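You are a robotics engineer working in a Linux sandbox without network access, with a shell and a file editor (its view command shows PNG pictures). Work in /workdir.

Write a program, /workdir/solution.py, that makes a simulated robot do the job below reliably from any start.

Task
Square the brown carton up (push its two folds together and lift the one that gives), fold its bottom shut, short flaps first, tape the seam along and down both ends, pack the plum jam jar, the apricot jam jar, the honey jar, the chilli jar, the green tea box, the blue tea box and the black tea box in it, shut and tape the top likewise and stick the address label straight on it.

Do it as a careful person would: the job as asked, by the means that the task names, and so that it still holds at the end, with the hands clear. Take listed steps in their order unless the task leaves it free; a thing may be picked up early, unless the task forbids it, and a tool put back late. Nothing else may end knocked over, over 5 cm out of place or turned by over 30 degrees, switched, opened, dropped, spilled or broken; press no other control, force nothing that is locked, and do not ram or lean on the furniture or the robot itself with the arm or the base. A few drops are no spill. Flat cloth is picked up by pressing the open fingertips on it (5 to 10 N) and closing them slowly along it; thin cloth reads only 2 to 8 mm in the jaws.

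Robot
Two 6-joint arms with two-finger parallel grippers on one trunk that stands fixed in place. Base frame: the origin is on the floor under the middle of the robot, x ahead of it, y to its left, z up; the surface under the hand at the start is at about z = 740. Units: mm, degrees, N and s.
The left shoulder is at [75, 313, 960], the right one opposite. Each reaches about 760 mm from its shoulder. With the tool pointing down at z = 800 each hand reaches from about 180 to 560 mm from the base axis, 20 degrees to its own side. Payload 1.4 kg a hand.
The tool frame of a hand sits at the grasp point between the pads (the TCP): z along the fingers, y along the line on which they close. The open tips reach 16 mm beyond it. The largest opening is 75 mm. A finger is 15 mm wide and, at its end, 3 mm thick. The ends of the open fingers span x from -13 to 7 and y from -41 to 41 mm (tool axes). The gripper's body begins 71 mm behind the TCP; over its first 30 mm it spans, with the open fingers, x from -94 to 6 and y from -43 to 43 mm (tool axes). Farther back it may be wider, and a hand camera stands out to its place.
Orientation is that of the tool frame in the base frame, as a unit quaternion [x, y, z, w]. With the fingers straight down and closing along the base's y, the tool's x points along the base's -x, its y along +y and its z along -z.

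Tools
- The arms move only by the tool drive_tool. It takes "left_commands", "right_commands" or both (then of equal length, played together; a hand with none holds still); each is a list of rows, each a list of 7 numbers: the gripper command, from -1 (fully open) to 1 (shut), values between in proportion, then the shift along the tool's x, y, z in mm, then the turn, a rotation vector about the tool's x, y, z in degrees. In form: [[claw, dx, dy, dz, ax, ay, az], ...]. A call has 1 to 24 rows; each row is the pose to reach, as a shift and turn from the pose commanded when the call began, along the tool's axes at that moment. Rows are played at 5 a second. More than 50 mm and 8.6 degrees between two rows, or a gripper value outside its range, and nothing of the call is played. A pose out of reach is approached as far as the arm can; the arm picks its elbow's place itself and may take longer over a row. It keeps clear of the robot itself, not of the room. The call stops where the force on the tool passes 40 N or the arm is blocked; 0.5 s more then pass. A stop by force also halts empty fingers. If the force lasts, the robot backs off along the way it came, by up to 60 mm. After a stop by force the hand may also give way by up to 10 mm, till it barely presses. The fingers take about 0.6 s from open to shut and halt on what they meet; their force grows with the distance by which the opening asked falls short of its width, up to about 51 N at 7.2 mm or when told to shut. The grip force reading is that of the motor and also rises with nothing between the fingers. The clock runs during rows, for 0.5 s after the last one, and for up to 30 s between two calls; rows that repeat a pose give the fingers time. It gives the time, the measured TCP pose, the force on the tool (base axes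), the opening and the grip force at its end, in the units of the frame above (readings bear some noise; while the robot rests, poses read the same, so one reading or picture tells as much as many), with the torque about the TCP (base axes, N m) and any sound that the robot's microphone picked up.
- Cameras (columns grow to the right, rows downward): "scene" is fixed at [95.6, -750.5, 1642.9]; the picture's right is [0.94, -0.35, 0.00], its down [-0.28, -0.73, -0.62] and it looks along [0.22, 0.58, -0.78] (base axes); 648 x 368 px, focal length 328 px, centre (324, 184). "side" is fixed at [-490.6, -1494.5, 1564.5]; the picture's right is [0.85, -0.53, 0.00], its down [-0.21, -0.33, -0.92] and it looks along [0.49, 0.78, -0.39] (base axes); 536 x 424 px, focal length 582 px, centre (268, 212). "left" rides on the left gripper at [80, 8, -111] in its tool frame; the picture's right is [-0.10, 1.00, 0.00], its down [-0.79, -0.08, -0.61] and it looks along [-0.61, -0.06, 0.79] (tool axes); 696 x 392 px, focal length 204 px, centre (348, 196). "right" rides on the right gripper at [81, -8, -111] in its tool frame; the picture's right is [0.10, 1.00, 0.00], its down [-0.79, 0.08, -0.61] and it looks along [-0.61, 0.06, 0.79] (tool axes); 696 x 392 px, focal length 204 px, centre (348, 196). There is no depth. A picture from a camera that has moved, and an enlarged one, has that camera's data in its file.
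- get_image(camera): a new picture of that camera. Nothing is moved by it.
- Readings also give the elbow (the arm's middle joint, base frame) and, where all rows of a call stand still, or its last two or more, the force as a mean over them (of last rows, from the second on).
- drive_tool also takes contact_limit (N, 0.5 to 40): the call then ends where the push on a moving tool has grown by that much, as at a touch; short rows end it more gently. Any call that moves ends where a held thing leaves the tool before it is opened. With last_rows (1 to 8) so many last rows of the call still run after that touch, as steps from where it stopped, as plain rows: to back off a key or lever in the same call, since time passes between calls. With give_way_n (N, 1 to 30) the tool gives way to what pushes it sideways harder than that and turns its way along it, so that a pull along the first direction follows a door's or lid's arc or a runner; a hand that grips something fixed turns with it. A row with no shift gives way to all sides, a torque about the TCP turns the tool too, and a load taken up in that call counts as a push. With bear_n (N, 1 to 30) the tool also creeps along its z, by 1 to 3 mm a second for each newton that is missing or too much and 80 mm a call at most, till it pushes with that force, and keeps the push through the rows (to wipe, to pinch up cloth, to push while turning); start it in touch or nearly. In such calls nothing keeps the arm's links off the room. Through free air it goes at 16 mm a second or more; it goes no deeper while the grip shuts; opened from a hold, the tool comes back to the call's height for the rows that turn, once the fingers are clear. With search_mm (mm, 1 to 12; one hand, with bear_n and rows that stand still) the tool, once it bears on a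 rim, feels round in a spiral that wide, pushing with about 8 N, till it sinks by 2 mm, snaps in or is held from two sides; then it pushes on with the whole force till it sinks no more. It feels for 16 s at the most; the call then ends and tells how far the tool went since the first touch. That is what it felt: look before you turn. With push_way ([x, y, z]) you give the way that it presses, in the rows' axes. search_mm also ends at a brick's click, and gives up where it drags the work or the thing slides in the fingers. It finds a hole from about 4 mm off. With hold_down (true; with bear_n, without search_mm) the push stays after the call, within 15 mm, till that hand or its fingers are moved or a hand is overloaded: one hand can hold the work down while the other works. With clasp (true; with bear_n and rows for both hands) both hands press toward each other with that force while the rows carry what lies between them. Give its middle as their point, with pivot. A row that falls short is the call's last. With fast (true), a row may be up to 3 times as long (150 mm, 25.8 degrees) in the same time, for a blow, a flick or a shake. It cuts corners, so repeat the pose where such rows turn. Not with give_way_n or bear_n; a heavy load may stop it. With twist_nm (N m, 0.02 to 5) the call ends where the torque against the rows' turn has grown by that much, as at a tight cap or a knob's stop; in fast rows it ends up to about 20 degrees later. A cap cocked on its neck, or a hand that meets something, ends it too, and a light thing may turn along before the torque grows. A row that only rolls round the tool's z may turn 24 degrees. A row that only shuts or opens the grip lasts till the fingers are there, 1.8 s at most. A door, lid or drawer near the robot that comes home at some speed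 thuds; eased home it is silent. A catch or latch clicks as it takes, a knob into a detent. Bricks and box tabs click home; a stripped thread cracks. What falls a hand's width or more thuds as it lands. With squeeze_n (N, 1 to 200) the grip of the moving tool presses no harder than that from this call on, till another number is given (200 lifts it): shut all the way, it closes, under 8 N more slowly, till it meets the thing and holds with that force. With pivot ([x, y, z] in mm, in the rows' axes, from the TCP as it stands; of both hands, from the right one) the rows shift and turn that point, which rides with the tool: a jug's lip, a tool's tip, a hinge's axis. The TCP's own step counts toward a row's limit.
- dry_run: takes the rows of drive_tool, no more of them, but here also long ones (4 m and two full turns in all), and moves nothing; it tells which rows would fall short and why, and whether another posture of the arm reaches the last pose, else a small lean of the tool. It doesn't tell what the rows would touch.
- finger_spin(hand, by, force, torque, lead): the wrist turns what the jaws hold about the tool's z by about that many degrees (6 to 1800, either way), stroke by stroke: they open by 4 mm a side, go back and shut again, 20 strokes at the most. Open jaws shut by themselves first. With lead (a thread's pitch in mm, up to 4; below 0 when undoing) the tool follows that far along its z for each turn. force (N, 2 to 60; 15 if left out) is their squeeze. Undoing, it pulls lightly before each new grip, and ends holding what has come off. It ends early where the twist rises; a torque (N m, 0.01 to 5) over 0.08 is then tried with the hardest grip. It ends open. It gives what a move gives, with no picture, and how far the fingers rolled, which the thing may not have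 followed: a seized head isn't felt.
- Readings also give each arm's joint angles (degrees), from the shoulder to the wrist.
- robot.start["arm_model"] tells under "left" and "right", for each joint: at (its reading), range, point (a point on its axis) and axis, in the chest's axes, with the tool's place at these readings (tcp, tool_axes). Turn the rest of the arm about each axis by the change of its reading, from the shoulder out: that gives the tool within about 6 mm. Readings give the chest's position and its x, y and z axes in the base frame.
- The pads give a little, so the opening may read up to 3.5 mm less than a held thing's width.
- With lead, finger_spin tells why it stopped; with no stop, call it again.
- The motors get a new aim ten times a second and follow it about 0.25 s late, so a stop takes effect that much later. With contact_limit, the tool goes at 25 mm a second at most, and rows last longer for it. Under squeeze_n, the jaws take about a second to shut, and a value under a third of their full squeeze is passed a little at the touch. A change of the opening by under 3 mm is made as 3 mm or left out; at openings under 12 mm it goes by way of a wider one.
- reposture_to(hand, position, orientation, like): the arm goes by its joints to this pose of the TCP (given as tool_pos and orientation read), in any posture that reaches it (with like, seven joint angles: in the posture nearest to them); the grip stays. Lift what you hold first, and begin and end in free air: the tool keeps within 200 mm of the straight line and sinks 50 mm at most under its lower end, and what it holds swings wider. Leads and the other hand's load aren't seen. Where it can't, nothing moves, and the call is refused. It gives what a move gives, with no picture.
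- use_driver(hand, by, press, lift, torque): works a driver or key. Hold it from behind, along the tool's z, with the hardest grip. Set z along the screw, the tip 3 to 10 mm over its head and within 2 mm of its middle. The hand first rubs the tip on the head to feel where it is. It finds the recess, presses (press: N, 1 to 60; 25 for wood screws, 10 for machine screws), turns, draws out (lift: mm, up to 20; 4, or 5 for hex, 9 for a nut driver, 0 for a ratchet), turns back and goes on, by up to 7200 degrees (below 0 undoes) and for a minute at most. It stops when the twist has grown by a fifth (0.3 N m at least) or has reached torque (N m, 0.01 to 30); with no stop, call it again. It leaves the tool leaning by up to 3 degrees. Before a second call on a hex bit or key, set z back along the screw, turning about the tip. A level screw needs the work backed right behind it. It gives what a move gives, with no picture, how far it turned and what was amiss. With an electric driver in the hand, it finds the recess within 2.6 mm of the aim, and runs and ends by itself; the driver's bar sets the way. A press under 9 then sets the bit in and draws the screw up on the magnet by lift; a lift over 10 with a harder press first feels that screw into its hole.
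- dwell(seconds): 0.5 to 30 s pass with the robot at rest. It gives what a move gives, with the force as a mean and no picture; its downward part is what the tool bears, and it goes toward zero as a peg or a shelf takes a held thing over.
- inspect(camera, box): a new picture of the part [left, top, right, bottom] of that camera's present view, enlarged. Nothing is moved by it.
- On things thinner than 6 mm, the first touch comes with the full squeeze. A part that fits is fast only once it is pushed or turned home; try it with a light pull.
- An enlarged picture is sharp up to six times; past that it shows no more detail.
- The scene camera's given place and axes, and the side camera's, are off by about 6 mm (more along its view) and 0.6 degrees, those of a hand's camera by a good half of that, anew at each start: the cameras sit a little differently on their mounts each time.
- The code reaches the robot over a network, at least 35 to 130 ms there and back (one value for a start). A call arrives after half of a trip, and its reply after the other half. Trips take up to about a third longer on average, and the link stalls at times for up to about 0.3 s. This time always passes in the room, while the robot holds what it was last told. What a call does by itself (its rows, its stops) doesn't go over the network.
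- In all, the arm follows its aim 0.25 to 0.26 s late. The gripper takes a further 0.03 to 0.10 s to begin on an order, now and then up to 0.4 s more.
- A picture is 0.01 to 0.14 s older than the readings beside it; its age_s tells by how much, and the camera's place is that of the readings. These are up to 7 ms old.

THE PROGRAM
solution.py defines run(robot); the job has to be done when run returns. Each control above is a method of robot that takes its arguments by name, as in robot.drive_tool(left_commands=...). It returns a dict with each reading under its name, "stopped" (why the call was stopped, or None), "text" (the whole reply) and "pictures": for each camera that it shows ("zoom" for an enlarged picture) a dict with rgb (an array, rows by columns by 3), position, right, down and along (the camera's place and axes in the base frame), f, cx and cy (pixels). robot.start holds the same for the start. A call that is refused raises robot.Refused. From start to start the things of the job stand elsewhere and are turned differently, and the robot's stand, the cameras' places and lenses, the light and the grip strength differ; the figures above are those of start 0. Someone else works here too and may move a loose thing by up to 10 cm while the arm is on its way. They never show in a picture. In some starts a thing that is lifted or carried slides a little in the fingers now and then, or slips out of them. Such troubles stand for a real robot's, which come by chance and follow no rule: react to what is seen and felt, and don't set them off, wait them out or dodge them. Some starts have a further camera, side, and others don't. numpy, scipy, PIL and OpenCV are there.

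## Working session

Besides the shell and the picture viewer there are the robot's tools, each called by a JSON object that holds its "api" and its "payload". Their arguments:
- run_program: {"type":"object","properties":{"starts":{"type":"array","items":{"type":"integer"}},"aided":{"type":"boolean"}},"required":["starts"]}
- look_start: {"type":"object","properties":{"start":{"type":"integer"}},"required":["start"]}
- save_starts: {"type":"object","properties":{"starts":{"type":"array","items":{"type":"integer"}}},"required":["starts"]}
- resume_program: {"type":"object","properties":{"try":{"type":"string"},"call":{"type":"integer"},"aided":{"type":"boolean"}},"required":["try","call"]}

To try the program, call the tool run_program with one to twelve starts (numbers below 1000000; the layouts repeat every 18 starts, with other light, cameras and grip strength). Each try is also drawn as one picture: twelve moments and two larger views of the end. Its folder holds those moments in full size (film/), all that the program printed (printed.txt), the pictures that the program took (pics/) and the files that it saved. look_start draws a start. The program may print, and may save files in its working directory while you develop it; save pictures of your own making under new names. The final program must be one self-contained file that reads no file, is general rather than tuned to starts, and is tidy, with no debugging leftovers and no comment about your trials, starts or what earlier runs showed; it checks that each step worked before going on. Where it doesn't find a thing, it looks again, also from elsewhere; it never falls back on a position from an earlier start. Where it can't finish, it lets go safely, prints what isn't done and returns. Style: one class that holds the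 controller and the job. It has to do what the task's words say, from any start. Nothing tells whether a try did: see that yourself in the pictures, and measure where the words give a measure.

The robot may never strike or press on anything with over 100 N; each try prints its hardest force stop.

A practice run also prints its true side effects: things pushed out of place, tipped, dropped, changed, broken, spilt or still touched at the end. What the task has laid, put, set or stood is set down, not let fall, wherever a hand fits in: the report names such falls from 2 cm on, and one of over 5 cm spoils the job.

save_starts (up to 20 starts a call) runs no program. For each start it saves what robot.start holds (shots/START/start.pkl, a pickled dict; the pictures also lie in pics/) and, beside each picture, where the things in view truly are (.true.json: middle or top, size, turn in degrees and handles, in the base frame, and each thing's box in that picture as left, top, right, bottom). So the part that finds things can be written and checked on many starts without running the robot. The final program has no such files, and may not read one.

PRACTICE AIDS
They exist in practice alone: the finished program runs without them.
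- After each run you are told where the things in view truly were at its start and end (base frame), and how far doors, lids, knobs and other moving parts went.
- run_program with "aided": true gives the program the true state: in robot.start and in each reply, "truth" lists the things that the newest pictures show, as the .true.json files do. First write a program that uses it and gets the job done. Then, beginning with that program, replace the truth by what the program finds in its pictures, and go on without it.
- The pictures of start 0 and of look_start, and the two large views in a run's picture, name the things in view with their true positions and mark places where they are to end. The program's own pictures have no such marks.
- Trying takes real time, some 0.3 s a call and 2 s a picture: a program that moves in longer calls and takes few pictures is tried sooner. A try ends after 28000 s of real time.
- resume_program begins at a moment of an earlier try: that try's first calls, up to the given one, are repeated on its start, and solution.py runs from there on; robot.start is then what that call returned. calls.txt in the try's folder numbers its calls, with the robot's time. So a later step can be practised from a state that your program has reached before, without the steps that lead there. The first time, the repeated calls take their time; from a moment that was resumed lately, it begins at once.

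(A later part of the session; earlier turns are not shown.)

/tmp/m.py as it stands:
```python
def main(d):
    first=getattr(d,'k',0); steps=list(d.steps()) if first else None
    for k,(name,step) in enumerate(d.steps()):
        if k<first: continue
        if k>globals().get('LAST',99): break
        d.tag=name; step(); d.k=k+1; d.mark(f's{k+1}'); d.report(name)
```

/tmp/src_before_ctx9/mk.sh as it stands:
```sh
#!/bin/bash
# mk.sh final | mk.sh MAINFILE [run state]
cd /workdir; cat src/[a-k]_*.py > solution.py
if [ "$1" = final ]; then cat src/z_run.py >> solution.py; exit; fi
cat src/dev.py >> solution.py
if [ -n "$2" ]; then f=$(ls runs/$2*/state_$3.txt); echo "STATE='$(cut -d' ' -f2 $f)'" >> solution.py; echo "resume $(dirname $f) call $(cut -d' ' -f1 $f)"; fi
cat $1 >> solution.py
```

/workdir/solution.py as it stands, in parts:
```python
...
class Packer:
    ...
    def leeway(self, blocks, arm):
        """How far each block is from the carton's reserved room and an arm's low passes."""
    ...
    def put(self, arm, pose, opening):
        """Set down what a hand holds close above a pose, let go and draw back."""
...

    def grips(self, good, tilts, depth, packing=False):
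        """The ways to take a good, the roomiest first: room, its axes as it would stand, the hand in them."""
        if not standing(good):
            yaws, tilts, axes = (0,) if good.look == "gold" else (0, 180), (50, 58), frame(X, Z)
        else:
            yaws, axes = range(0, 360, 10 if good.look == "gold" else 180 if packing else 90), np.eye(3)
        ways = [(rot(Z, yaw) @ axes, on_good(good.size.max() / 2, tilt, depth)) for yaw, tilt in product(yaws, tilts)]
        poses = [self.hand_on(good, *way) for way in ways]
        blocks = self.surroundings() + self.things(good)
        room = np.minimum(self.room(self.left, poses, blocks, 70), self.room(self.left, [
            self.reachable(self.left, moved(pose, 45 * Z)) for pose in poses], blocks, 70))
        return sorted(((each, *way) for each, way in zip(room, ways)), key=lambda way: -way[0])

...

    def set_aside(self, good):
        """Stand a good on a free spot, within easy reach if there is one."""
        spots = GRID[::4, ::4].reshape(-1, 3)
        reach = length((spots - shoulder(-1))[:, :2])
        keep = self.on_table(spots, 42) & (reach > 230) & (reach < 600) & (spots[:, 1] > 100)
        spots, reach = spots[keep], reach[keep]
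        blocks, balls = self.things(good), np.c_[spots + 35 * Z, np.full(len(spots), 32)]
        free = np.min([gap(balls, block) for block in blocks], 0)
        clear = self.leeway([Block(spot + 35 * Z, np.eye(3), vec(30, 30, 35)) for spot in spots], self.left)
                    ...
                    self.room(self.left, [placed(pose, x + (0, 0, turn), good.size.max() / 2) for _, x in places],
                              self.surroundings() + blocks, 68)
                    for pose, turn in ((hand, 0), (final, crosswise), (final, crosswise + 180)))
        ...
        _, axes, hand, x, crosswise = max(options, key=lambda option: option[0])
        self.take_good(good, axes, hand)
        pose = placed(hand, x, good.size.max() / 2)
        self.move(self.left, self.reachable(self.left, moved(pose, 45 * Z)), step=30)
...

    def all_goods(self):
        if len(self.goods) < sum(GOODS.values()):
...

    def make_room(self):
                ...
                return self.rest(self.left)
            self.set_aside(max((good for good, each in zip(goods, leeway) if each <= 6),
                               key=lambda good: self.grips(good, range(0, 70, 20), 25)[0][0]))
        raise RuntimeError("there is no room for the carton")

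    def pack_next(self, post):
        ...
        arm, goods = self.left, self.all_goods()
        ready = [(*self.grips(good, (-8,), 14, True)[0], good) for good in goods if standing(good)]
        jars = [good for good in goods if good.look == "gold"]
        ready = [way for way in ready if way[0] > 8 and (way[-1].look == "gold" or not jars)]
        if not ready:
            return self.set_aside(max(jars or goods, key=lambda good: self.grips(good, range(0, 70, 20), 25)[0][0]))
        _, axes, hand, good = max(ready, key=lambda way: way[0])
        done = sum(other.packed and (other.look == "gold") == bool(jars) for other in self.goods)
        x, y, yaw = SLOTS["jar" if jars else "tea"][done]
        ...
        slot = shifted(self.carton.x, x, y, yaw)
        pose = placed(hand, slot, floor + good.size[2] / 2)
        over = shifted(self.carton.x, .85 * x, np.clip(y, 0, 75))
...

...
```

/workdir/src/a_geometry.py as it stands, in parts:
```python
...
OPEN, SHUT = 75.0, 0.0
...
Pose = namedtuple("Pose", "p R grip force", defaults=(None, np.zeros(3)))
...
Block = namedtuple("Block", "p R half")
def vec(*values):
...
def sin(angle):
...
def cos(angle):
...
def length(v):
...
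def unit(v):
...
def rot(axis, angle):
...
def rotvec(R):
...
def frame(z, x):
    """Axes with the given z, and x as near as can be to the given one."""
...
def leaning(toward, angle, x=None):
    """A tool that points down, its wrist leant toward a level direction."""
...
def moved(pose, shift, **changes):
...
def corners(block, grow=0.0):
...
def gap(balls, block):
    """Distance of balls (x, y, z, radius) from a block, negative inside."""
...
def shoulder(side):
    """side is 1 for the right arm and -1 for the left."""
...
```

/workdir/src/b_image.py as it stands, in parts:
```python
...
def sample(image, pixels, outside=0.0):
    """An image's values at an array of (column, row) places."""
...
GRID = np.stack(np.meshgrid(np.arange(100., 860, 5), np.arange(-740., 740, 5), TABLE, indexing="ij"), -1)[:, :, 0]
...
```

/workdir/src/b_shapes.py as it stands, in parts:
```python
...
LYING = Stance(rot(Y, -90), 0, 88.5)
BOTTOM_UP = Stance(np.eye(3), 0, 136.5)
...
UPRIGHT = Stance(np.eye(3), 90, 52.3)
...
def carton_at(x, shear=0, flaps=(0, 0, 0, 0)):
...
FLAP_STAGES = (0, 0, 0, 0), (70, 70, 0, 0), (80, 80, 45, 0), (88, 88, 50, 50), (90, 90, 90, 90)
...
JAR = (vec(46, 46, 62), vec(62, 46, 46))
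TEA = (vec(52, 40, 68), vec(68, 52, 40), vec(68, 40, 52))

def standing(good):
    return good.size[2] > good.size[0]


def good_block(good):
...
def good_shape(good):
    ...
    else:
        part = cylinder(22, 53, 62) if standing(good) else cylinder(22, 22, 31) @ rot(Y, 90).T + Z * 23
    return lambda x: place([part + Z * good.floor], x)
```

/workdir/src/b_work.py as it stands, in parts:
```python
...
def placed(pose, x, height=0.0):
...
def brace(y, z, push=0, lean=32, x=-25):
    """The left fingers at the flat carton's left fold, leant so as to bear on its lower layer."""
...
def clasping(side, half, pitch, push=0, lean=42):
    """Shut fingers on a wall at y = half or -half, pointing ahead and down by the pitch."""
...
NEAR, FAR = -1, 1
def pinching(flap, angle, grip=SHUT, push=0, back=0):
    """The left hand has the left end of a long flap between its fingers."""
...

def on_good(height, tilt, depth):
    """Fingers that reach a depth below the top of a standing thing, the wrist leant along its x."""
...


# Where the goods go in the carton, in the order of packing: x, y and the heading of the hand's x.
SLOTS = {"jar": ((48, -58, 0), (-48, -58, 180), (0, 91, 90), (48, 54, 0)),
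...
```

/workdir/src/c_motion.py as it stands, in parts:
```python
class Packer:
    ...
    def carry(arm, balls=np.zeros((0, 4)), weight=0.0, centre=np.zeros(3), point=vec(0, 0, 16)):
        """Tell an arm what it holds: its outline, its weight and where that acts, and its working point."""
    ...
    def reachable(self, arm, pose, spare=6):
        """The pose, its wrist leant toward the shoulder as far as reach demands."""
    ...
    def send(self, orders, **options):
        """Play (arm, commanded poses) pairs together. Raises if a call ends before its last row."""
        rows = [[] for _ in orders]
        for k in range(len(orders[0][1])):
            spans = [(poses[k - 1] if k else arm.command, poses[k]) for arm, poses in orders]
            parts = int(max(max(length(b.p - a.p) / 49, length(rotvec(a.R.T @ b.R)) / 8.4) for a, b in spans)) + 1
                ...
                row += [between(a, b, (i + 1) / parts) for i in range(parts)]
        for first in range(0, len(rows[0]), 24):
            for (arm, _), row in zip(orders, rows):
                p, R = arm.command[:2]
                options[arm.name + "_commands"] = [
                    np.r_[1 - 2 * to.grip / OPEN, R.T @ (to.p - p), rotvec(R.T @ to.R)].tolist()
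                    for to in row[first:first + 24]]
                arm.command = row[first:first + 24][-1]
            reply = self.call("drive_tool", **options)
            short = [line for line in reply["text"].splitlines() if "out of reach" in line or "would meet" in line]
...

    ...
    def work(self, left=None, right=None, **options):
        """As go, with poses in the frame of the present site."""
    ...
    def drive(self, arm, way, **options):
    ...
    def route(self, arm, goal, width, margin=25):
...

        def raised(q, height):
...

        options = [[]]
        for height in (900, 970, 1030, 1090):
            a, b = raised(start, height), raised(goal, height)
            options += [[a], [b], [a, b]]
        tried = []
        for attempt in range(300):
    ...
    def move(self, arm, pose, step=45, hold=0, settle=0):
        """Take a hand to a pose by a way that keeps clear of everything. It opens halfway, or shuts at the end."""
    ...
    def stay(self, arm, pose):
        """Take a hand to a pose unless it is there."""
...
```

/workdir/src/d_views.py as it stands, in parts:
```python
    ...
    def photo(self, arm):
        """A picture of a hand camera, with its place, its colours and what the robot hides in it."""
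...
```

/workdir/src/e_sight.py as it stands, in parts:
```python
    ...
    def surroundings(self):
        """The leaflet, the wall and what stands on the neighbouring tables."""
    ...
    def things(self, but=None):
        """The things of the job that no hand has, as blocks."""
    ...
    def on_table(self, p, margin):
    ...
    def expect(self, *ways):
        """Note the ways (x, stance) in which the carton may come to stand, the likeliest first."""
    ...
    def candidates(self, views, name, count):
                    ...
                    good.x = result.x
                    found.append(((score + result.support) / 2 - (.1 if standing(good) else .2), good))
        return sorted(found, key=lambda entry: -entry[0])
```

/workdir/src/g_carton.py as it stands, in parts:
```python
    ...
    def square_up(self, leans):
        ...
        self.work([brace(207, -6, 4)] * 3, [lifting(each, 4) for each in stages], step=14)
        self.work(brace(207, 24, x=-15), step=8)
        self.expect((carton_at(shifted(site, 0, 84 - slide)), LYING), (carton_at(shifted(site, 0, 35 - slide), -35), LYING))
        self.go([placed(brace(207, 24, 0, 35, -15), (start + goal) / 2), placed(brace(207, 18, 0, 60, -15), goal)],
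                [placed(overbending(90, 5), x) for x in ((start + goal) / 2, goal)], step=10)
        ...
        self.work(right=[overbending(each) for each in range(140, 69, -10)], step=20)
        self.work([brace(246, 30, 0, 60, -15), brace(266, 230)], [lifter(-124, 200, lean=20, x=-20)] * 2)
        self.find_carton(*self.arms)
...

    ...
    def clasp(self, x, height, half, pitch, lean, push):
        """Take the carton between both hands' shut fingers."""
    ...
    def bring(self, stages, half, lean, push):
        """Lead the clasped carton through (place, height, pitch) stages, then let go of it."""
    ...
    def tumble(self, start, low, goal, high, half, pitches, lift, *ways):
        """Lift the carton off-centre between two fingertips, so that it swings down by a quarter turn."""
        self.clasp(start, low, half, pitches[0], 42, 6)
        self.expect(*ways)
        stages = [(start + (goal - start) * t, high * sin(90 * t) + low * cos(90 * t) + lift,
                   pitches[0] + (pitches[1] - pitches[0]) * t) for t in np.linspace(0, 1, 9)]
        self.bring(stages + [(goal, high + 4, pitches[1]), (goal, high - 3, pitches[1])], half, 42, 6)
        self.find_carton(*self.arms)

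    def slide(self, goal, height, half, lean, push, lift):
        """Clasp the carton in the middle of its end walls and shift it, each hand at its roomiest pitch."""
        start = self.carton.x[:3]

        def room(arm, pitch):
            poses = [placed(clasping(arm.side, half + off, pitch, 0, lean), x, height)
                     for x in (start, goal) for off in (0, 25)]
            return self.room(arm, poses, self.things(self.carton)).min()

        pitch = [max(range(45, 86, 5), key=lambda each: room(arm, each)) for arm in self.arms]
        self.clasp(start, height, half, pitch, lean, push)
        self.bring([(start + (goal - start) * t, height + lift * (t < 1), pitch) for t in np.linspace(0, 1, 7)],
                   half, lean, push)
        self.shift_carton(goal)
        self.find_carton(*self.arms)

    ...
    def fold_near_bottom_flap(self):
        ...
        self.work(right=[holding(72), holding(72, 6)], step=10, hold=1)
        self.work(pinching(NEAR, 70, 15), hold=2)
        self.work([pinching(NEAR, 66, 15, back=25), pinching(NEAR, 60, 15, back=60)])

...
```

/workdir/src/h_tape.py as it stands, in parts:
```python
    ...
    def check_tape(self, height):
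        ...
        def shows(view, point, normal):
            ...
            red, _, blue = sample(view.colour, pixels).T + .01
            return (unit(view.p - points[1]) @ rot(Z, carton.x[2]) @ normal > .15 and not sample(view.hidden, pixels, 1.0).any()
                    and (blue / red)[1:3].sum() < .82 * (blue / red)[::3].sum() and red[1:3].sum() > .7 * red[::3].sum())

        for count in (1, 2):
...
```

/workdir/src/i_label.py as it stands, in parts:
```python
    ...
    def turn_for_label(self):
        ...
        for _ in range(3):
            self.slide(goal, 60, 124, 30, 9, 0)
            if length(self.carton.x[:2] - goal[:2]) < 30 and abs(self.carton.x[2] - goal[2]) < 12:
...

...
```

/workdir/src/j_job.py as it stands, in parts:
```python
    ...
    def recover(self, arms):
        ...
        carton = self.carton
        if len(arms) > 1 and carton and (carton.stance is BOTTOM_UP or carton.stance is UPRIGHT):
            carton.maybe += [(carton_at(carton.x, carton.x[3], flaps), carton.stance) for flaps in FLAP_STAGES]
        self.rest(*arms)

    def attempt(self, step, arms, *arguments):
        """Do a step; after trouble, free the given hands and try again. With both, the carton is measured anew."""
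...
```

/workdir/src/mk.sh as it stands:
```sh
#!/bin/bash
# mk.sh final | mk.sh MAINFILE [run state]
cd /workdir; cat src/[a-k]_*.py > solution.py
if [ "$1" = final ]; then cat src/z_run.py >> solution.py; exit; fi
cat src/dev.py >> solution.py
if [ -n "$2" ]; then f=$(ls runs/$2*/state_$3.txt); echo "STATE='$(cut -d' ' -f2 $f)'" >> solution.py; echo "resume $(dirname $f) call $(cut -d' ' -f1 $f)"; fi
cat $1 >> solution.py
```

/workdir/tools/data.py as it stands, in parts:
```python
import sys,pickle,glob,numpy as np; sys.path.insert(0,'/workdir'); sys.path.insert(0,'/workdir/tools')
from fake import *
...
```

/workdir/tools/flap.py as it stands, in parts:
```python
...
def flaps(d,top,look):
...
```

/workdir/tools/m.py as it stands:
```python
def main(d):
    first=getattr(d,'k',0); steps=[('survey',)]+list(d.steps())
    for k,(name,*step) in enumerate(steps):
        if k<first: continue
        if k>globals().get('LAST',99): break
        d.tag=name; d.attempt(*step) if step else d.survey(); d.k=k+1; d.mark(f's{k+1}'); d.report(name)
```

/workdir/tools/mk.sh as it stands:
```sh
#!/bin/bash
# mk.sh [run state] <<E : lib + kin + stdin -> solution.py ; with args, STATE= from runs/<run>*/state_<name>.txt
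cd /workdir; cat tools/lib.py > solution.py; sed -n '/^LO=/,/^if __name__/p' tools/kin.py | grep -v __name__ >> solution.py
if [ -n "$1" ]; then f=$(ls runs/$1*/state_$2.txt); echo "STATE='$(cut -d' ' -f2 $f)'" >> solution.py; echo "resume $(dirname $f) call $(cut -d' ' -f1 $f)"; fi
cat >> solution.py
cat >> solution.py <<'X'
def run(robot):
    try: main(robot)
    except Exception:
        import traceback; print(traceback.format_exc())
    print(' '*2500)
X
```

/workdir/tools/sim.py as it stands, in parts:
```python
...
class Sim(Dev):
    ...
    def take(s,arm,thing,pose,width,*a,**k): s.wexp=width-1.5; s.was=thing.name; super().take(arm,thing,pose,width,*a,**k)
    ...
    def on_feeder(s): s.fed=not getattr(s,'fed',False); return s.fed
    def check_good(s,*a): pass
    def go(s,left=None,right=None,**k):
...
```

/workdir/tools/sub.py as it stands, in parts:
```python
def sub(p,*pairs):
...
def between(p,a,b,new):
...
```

```bash
cd /workdir; cp -r src /tmp/src_before_ctx10
cat tools/sub.py; cat > /tmp/e1.py <<'E'
import sys; sys.path.insert(0,'/workdir/tools')
from sub import *
sub('h_tape','''            return (unit(view.p - points[1]) @ rot(Z, carton.x[2]) @ normal > .15 and not sample(view.hidden, pixels, 1.0).any()
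                    and (blue / red)[1:3].sum() < .82 * (blue / red)[::3].sum() and red[1:3].sum() > .7 * red[::3].sum())
''','''            brighter, bluer = (values[1:3].sum() / values[::3].sum() for values in (red, blue / red))
            facing = unit(view.p - points[1]) @ rot(Z, carton.x[2]) @ normal > .15
            return facing and not sample(view.hidden, pixels, 1.0).any() and brighter - bluer > .13
''')
sub('g_carton','''        self.work(brace(207, 24, x=-15), step=8)''','''        self.work(brace(207, 28, x=-15), step=8)''',
'''[placed(brace(207, 24, 0, 35, -15), (start + goal) / 2), placed(brace(207, 18, 0, 60, -15), goal)]''','''[placed(brace(207, 29, 0, 35, -15), (start + goal) / 2), placed(brace(207, 26, 0, 60, -15), goal)]''',
'''self.work([brace(246, 30, 0, 60, -15)''','''self.work([brace(246, 34, 0, 60, -15)''',
'''        self.clasp(start, low, half, pitches[0], 42, 6)
        self.expect(*ways)
        stages = [(start + (goal - start) * t, high * sin(90 * t) + low * cos(90 * t) + lift,
                   pitches[0] + (pitches[1] - pitches[0]) * t) for t in np.linspace(0, 1, 9)]
        self.bring(stages + [(goal, high + 4, pitches[1]), (goal, high - 3, pitches[1])], half, 42, 6)
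''','''        first, last = max(pitches[0], np.interp(start[0], (280, 380), (80, 30))), pitches[1]
        self.clasp(start, low, half, first, 42, 6)
        self.expect(*ways)
        stages = [(start + (goal - start) * t, high * sin(90 * t) + low * cos(90 * t) + lift, first + (last - first) * t)
                  for t in np.linspace(0, 1, 9)]
        self.bring(stages + [(goal, high + 4, last), (goal, high - 3, last)], half, 42, 6)
''',
'''        start = self.carton.x[:3]

        def room(arm, pitch):
            poses = [placed(clasping(arm.side, half + off, pitch, 0, lean), x, height)
                     for x in (start, goal) for off in (0, 25)]
            return self.room(arm, poses, self.things(self.carton)).min()

        pitch = [max(range(45, 86, 5), key=lambda each: room(arm, each)) for arm in self.arms]
        self.clasp(start, height, half, pitch, lean, push)
        self.bring([(start + (goal - start) * t, height + lift * (t < 1), pitch) for t in np.linspace(0, 1, 7)],
                   half, lean, push)
''','''        places = np.linspace(self.carton.x[:3], goal, 7)

        def room(arm, pitch):
            poses = [placed(clasping(arm.side, half + 8, pitch, 0, lean), x, height) for x in places]
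            return self.room(arm, poses, self.things(self.carton)).min()

        pitch = [max(range(44, 87, 3), key=lambda each: room(arm, each)) for arm in self.arms]
        self.clasp(places[0], height, half, pitch, lean, push)
        self.bring([(x, height + lift, pitch) for x in places[:-1]] + [(goal, height, pitch)], half, lean, push)
''',
'''        self.work(pinching(NEAR, 70, 15), hold=2)
        self.work([pinching(NEAR, 66, 15, back=25), pinching(NEAR, 60, 15, back=60)])''','''        self.work(pinching(NEAR, 70, 18), hold=2)
        self.work([pinching(NEAR, 66, 18, back=25), pinching(NEAR, 60, 18, back=60)])''')
sub('i_label','self.slide(goal, 60, 124, 30, 9, 0)','self.slide(goal, 64, 124, 27, 9, 0)')
sub('c_motion','''        for first in range(0, len(rows[0]), 24):
            for (arm, _), row in zip(orders, rows):
                p, R = arm.command[:2]
                options[arm.name + "_commands"] = [
                    np.r_[1 - 2 * to.grip / OPEN, R.T @ (to.p - p), rotvec(R.T @ to.R)].tolist()
                    for to in row[first:first + 24]]
                arm.command = row[first:first + 24][-1]
''','''        pause = 3 if len(rows[0]) > 24 and any(arm.weight for arm, _ in orders) else 0
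        for first in range(0, len(rows[0]), 24 - pause):
            for (arm, _), row in zip(orders, rows):
                (p, R), part = arm.command[:2], row[first:first + 24 - pause]
                options[arm.name + "_commands"] = [
                    np.r_[1 - 2 * to.grip / OPEN, R.T @ (to.p - p), rotvec(R.T @ to.R)].tolist()
                    for to in part + part[-1:] * pause]
                arm.command = part[-1]
''','''        """Play (arm, commanded poses) pairs together. Raises if a call ends before its last row."""''',
'''        """Play (arm, commanded poses) pairs together. Raises if a call ends before its last row.

        A loaded arm gets a pause at the end of each call, to catch up.
        """''',
'''        options = [[]]
        for height in (900, 970, 1030, 1090):
            a, b = raised(start, height), raised(goal, height)
            options += [[a], [b], [a, b]]
''','''        options, lifted = [[]], raised(start, 880)
        for height in (900, 970, 1030, 1090):
            a, middle, b = (raised(q, height) for q in (start, (start + goal) / 2, goal))
            options += [[middle], [lifted, middle], [a], [b], [a, b]]
''')
sub('j_job','''        if len(arms) > 1 and carton and (carton.stance is BOTTOM_UP or carton.stance is UPRIGHT):
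            carton.maybe += [(carton_at(carton.x, carton.x[3], flaps), carton.stance) for flaps in FLAP_STAGES]
''','''        if len(arms) > 1 and carton and (carton.stance is BOTTOM_UP or carton.stance is UPRIGHT):
            carton.maybe += [(carton_at(carton.x, carton.x[3], flaps), carton.stance) for flaps in FLAP_STAGES]
        elif len(arms) > 1 and carton and carton.stance is LYING:
            carton.maybe += [(carton_at(carton.x, shear), LYING) for shear in (-62, -45, -25, 0, 25)]
''')
between('b_work','def on_good(','# Where the goods go','''def on_good(size, tilt, depth=25, yaw=0, roll=0):
    """Fingers that reach a depth below a good's top, the wrist leant along their x and rolled about it."""
    R = rot(Z, yaw) @ rot(X, roll) @ leaning(X, tilt)
    return Pose(Z * (size[2] - depth + 7 * cos(tilt)) - 9 * R[:, 2], R)


# A way to take a good: the hand in the good's frame, the same when it has been put down, and its size then.
Grip = namedtuple("Grip", "before after size")


def packing_grips(size, step):
    """The hand keeps high enough for its camera to clear the carton's flaps."""
    return [Grip(hand, hand, size) for hand in (on_good(size, -8, 14, yaw) for yaw in range(0, 360, step))]


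def shifting_grips(size):
    if standing(size):
        angles = product(range(0, 70, 10), range(0, 360, 10 if size is JAR[0] else 90), (0,))
    else:
        angles = product(range(-45, 61, 15), (0, 180), (-20, 0, 20))
    return [Grip(hand, hand, size) for hand in (on_good(size, tilt, 25, *turns) for tilt, *turns in angles)]


def righting_grips(size):
    """A lying good is taken aslant, so that it can be stood up. A jar's lid lies toward its x."""
    upright, grips = JAR[0] if size is JAR[1] else TEA[0], []
    for end, tilt in product((0,) if size is JAR[1] else (0, 180), (50, 58, -45)):
        hand, axes = on_good(upright, tilt), rot(Z, end) @ frame(X, np.sign(tilt) * Z)
        before = Pose(axes @ (hand.p - Z * upright[2] / 2) + Z * size[2] / 2, axes @ hand.R)
        grips.append(Grip(before, on_good(upright, tilt, yaw=90 * (size[1] != upright[1])), upright))
    return grips


''')
sub('b_shapes','''def standing(good):
    return good.size[2] > good.size[0]''','''def standing(size):
    return size[2] > size[0]''','if standing(good) else cylinder','if standing(good.size) else cylinder')
sub('e_sight','(.1 if standing(good) else .2)','(.1 if standing(size) else .2)')
between('f_goods','    def grips(self','    def check_good','''    def graded(self, good, grips):
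        """(room, grip) for the given ways to take a good, the roomiest first."""
        arm, blocks = self.left, self.surroundings() + self.things(good)
        poses = [placed(grip.before, good.x, good.floor) for grip in grips]
        lifted = [self.reachable(arm, moved(pose, 45 * Z)) for pose in poses]
        room = np.minimum(self.room(arm, poses, blocks, 70), self.room(arm, lifted, blocks, 70))
        return sorted(zip(room, grips), key=lambda entry: -entry[0])

    def handiest(self, goods):
        return max(goods, key=lambda good: self.graded(good, shifting_grips(good.size)[::3])[0][0])

    def take_good(self, good, hand):
        arm, was = self.left, good.x
        hover = self.reachable(arm, moved(placed(hand, was, good.floor), 50 * Z, grip=70))
        self.move(arm, hover, hold=2)
        self.check_good(good, [self.photo(arm)])
        if length(good.x[:2] - was[:2]) > 22:
            raise RuntimeError("a good is not where it was")
        self.stay(arm, hover)
        pose = placed(hand, good.x, good.floor)
        self.drive(arm, self.reachable(arm, moved(pose, 30 * Z)), step=20, settle=1)
        balls = np.c_[(corners(good_block(good), -14) - pose.p) @ pose.R, np.full(8, 16)]
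        self.take(arm, good, pose, good.size[abs(hand.R[:, 1]).argmax()], 20, lambda: self.carry(arm, balls))

''')
between('f_goods','    def set_aside(self','    def all_goods','''    def free_spots(self, good):
        """Places where a good is out of the way, and their merits: clear of other things and within easy reach."""
        spots = GRID[::4, ::4].reshape(-1, 3)
        reach = length((spots - shoulder(-1))[:, :2])
        keep = self.on_table(spots, 42) & (reach > 230) & (reach < 600) & (spots[:, 1] > 100)
        spots, reach = spots[keep] + 35 * Z, reach[keep]
        free = np.min([gap(np.c_[spots, np.full(len(spots), 32)], block) for block in self.things(good)], 0)
        clear = self.leeway([Block(spot, np.eye(3), vec(30, 30, 35)) for spot in spots], self.left)
        merit = np.minimum(free, 42) - .15 * np.maximum(reach - 480, 0) - 99 * ((clear < 14) | (free < 15))
        merit -= .01 * length(spots[:, :2] - good.x[:2])
        best = list(product([k for k in np.argsort(-merit)[:60] if merit[k] > -50], range(0, 360, 20)))
        if not best:
            raise RuntimeError("there is no free spot for a good")
        return [vec(*spots[k, :2], yaw) for k, yaw in best], vec(*[merit[k] for k, _ in best])

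    def set_aside(self, good):
        """Move a good to a free spot from where the next move is easy. A lying one is stood up if it can be."""
        def room(hand):
            return self.room(arm, [placed(hand, x) for x in places], self.surroundings() + self.things(good), 68)

        arm, (places, merit), options = self.left, self.free_spots(good), {}
        for grips in ([] if standing(good.size) else [righting_grips(good.size)]) + [shifting_grips(good.size)]:
            size = grips[0].size
            following = packing_grips(size, 180) if standing(size) else righting_grips(size)
            prospect = merit + np.clip(np.max([room(grip.before) for grip in following], 0), -30, 20)
            for here, grip in self.graded(good, grips):
                slant = round(grip.after.R[2, 0], 2)
                if here > 3 and slant not in options:
                    there = room(grip.after)
                    score = np.where(there > 3, 2 * np.minimum(there, min(here, 18)) + prospect, -np.inf)
                    options[slant] = score.max(), grip, places[score.argmax()]
            options = {slant: option for slant, option in options.items() if option[0] > -np.inf}
            if options:
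                break
        else:
            raise RuntimeError("there is no way to move a good")
        _, grip, x = max(options.values(), key=lambda option: option[0])
        self.take_good(good, grip.before)
        pose = placed(grip.after, x)
        self.move(arm, self.reachable(arm, moved(pose, 45 * Z)), step=30)
        self.put(arm, pose, 22)
        good.x, good.size, good.floor = x, grip.size, 0.0
        self.check_good(good, [self.photo(arm)])

''')
sub('f_goods','''            self.set_aside(max((good for good, each in zip(goods, leeway) if each <= 6),
                               key=lambda good: self.grips(good, range(0, 70, 20), 25)[0][0]))
''','''            self.set_aside(self.handiest([good for good, each in zip(goods, leeway) if each <= 6]))
''','''        ready = [(*self.grips(good, (-8,), 14, True)[0], good) for good in goods if standing(good)]
''','''        ready = [(*self.graded(good, packing_grips(good.size, 10 if good.look == "gold" else 180))[0], good)
                 for good in goods if standing(good.size)]
''','''            return self.set_aside(max(jars or goods, key=lambda good: self.grips(good, range(0, 70, 20), 25)[0][0]))
        _, axes, hand, good = max(ready, key=lambda way: way[0])
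''','''            return self.set_aside(self.handiest(jars or goods))
        _, grip, good = max(ready, key=lambda way: way[0])
''','self.take_good(good, axes, hand)\n        self.stay','self.take_good(good, grip.before)\n        self.stay',
'pose = placed(hand, slot, floor + good.size[2] / 2)','pose = placed(packing_grips(good.size, 360)[0].after, slot, floor)')
E
python /tmp/e1.py; cat tools/s.sh; src/mk.sh tools/m.py; time tools/s.sh 0 1 2 3 2>&1 | cut -c1-260
```

```text
def sub(p,*pairs):
    p='/workdir/src/'+p.removesuffix('.py')+'.py' if '/' not in p else p; s=open(p).read()
    for a,b in zip(pairs[::2],pairs[1::2]):
        assert s.count(a)==1,(p,a,s.count(a)); s=s.replace(a,b)
    open(p,'w').write(s)
def between(p,a,b,new):
    p='/workdir/src/'+p.removesuffix('.py')+'.py' if '/' not in p else p; s=open(p).read(); assert s.count(a)==1,(a,s.count(a)); i=s.index(a); j=s.index(b,i) if b else len(s)
    open(p,'w').write(s[:i]+new+s[j:])
#!/bin/bash
cd /workdir; timeout 570 python3 tools/sim.py "$@" | sed 's/crease_short_flaps:[0-9]* r miss [34]mm[^;]*; //g; s/fold_bottom:[0-9]* l miss 3mm 5deg[^;]*//' | grep -v ': $' | grep -v "${H:-zzz}"
layout 0 {'near': 220, 'middle': -150} C [ 363.3 -123.4   16. ] G [ 356. -427.    8.] L [ 339. -589.   -1.]
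   gun [ 356. -427.    8.] -> [ 540. -420.  -80.]
   aside plum jam jar [339. 149. -44.] -> [380. 380.   0.]
   aside green tea box [ 441.  155. -108.] -> [520. 340.  60.]
   aside black tea box [ 574.    5. -152.] -> [280. 400. 340.]
 3 shutting and taping the bottom t=601 cpu=3: crease_short_flaps:1628 r miss 5mm 12deg q=[-6 22 67 86 60 79]; hold_short_flaps:1643 l links 46; fold_near_bottom_flap:1698 l miss 3mm 5deg q=[ 40 -15 160 -42  78  58]
   aside blue tea box [619. 256.  93.] -> [540. 280.  80.]
 8 shutting and taping the top t=1109 cpu=2: fold_top:1731 l links 50; fold_top:1732 l links 51; shut_far_flap:1663 l cam 62; tape:1860 l links 51
   gun [ 540. -420.  -80.] -> [ 356. -427.    8.]
  [437|0] label in hand 0 support 1.00
  label 0 1.0 carton [420. -50.   2.] {'name': 'address label', 'centre': [339.0, -590.0, 815.0], 'size': [76.0, 114.0, 0.0], 'yaw': -91.0, 'tilt': 0, 'foot_top_z': [814.0, 816.0]}
 total 1256 calls 457
layout 1 {'near': 165, 'middle': 55} C [362.6  85.    0. ] G [ 283. -229.    0.] L [ 413. -355.    0.]
   gun [ 283. -229.    0.] -> [ 540. -460.   50.]
   aside green tea box [ 472.  347. -115.] -> [360. 440. 100.]
   aside black tea box [352. 324.  82.] -> [320. 580. 120.]
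 1 squaring the carton up t=268 cpu=3: take_gun:1775 r cam 61
 3 shutting and taping the bottom t=578 cpu=3: crease_short_flaps:1628 r miss 5mm 12deg q=[-6 22 67 86 60 79]; hold_short_flaps:1643 l links 46; fold_near_bottom_flap:1698 l miss 3mm 5deg q=[ 40 -15 160 -42  78  58]
 8 shutting and taping the top t=1093 cpu=2: fold_top:1731 l links 50; fold_top:1732 l links 51; shut_far_flap:1663 l cam 62; tape:1860 l links 51
   gun [ 540. -460.   50.] -> [ 283. -229.    0.]
  [419|0] label in hand 0 support 1.00
  label 0 1.0 carton [420.  14.   2.] {'name': 'address label', 'centre': [413.0, -355.0, 815.0], 'size': [76.0, 114.0, 0.0], 'yaw': -90.0, 'tilt': 0, 'foot_top_z': [814.0, 816.0], 'box': [0, 226, 42, 255]}
 total 1252 calls 440
layout 2 {'near': 265, 'middle': 0} C [462.6  35.    0. ] G [ 383. -279.    0.] L [ 513. -405.    0.]
   gun [ 383. -279.    0.] -> [ 380. -360. -100.]
   aside black tea box [541. 305.  89.] -> [460. 560. 140.]
   aside chilli jar [461. 327. 172.] -> [340. 540. 120.]
 3 shutting and taping the bottom t=562 cpu=3: crease_short_flaps:1628 r miss 5mm 12deg q=[-6 22 67 86 60 79]; hold_short_flaps:1643 l links 46; fold_near_bottom_flap:1698 l miss 3mm 5deg q=[ 40 -15 160 -42  78  58]
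   aside honey jar [637. 310. -25.] -> [540. 300. 260.]
   aside green tea box [ 546.  477. -180.] -> [500. 480. 100.]
 8 shutting and taping the top t=1108 cpu=2: fold_top:1731 l links 50; fold_top:1732 l links 51; shut_far_flap:1663 l cam 62; tape:1860 l links 51
   gun [ 380. -360. -100.] -> [ 383. -279.    0.]
  [428|0] label in hand 0 support 1.00
  label 0 1.0 carton [420. -36.   2.] {'name': 'address label', 'centre': [513.0, -405.0, 815.0], 'size': [76.0, 114.0, 0.0], 'yaw': -90.0, 'tilt': 0, 'foot_top_z': [814.0, 816.0], 'box': [55, 245, 101, 276]}
 total 1255 calls 448
layout 3 {'near': 265, 'middle': -45} C [463.1 -19.4  21. ] G [ 399. -276.  -10.] L [ 502. -470.    8.]
   gun [ 399. -276.  -10.] -> [ 380. -340. -110.]
   aside honey jar [ 648.   29. -112.] -> [500. 380. 260.]
   aside apricot jam jar [ 368.  267. -163.] -> [340. 320.  80.]
 3 shutting and taping the bottom t=566 cpu=3: crease_short_flaps:1628 r miss 5mm 12deg q=[-6 22 67 86 60 79]; hold_short_flaps:1643 l links 46; fold_near_bottom_flap:1698 l miss 3mm 5deg q=[ 40 -15 160 -42  78  58]
   aside black tea box [600. 419. -43.] -> [520. 420. 260.]
   aside green tea box [702. 288. 160.] -> [540. 300. 100.]
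 8 shutting and taping the top t=1113 cpu=2: fold_top:1731 l links 50; fold_top:1732 l links 51; shut_far_flap:1663 l cam 62; tape:1860 l links 51
   gun [ 380. -340. -110.] -> [ 399. -276.  -10.]
  [428|0] label in hand 0 support 1.00
  label 0 1.0 carton [420. -50.   2.] {'name': 'address label', 'centre': [502.0, -470.0, 815.0], 'size': [76.0, 114.0, 0.0], 'yaw': -82.0, 'tilt': 0, 'foot_top_z': [814.0, 816.0]}
 total 1263 calls 448
real	1m3.559s
user	1m3.165s
sys	0m0.574s
```

```bash
cd /workdir; ls; wc -l src/*.py; cat src/mk.sh; cat tools/m.py
```

```text
pics
runs
shots
solution.py
src
start0
tools
view
   206 src/a_geometry.py
   177 src/b_image.py
   123 src/b_shapes.py
   181 src/b_work.py
   300 src/c_motion.py
    76 src/d_views.py
    99 src/dev.py
   167 src/e_sight.py
   210 src/f_goods.py
   300 src/g_carton.py
   159 src/h_tape.py
    87 src/i_label.py
    81 src/j_job.py
     4 src/z_run.py
  2170 total
#!/bin/bash
# mk.sh final | mk.sh MAINFILE [run state]
cd /workdir; cat src/[a-k]_*.py > solution.py
if [ "$1" = final ]; then cat src/z_run.py >> solution.py; exit; fi
cat src/dev.py >> solution.py
if [ -n "$2" ]; then f=$(ls runs/$2*/state_$3.txt); echo "STATE='$(cut -d' ' -f2 $f)'" >> solution.py; echo "resume $(dirname $f) call $(cut -d' ' -f1 $f)"; fi
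cat $1 >> solution.py
def main(d):
    first=getattr(d,'k',0); steps=[('survey',)]+list(d.steps())
    for k,(name,*step) in enumerate(steps):
        if k<first: continue
        if k>globals().get('LAST',99): break
        d.tag=name; d.attempt(*step) if step else d.survey(); d.k=k+1; d.mark(f's{k+1}'); d.report(name)
```

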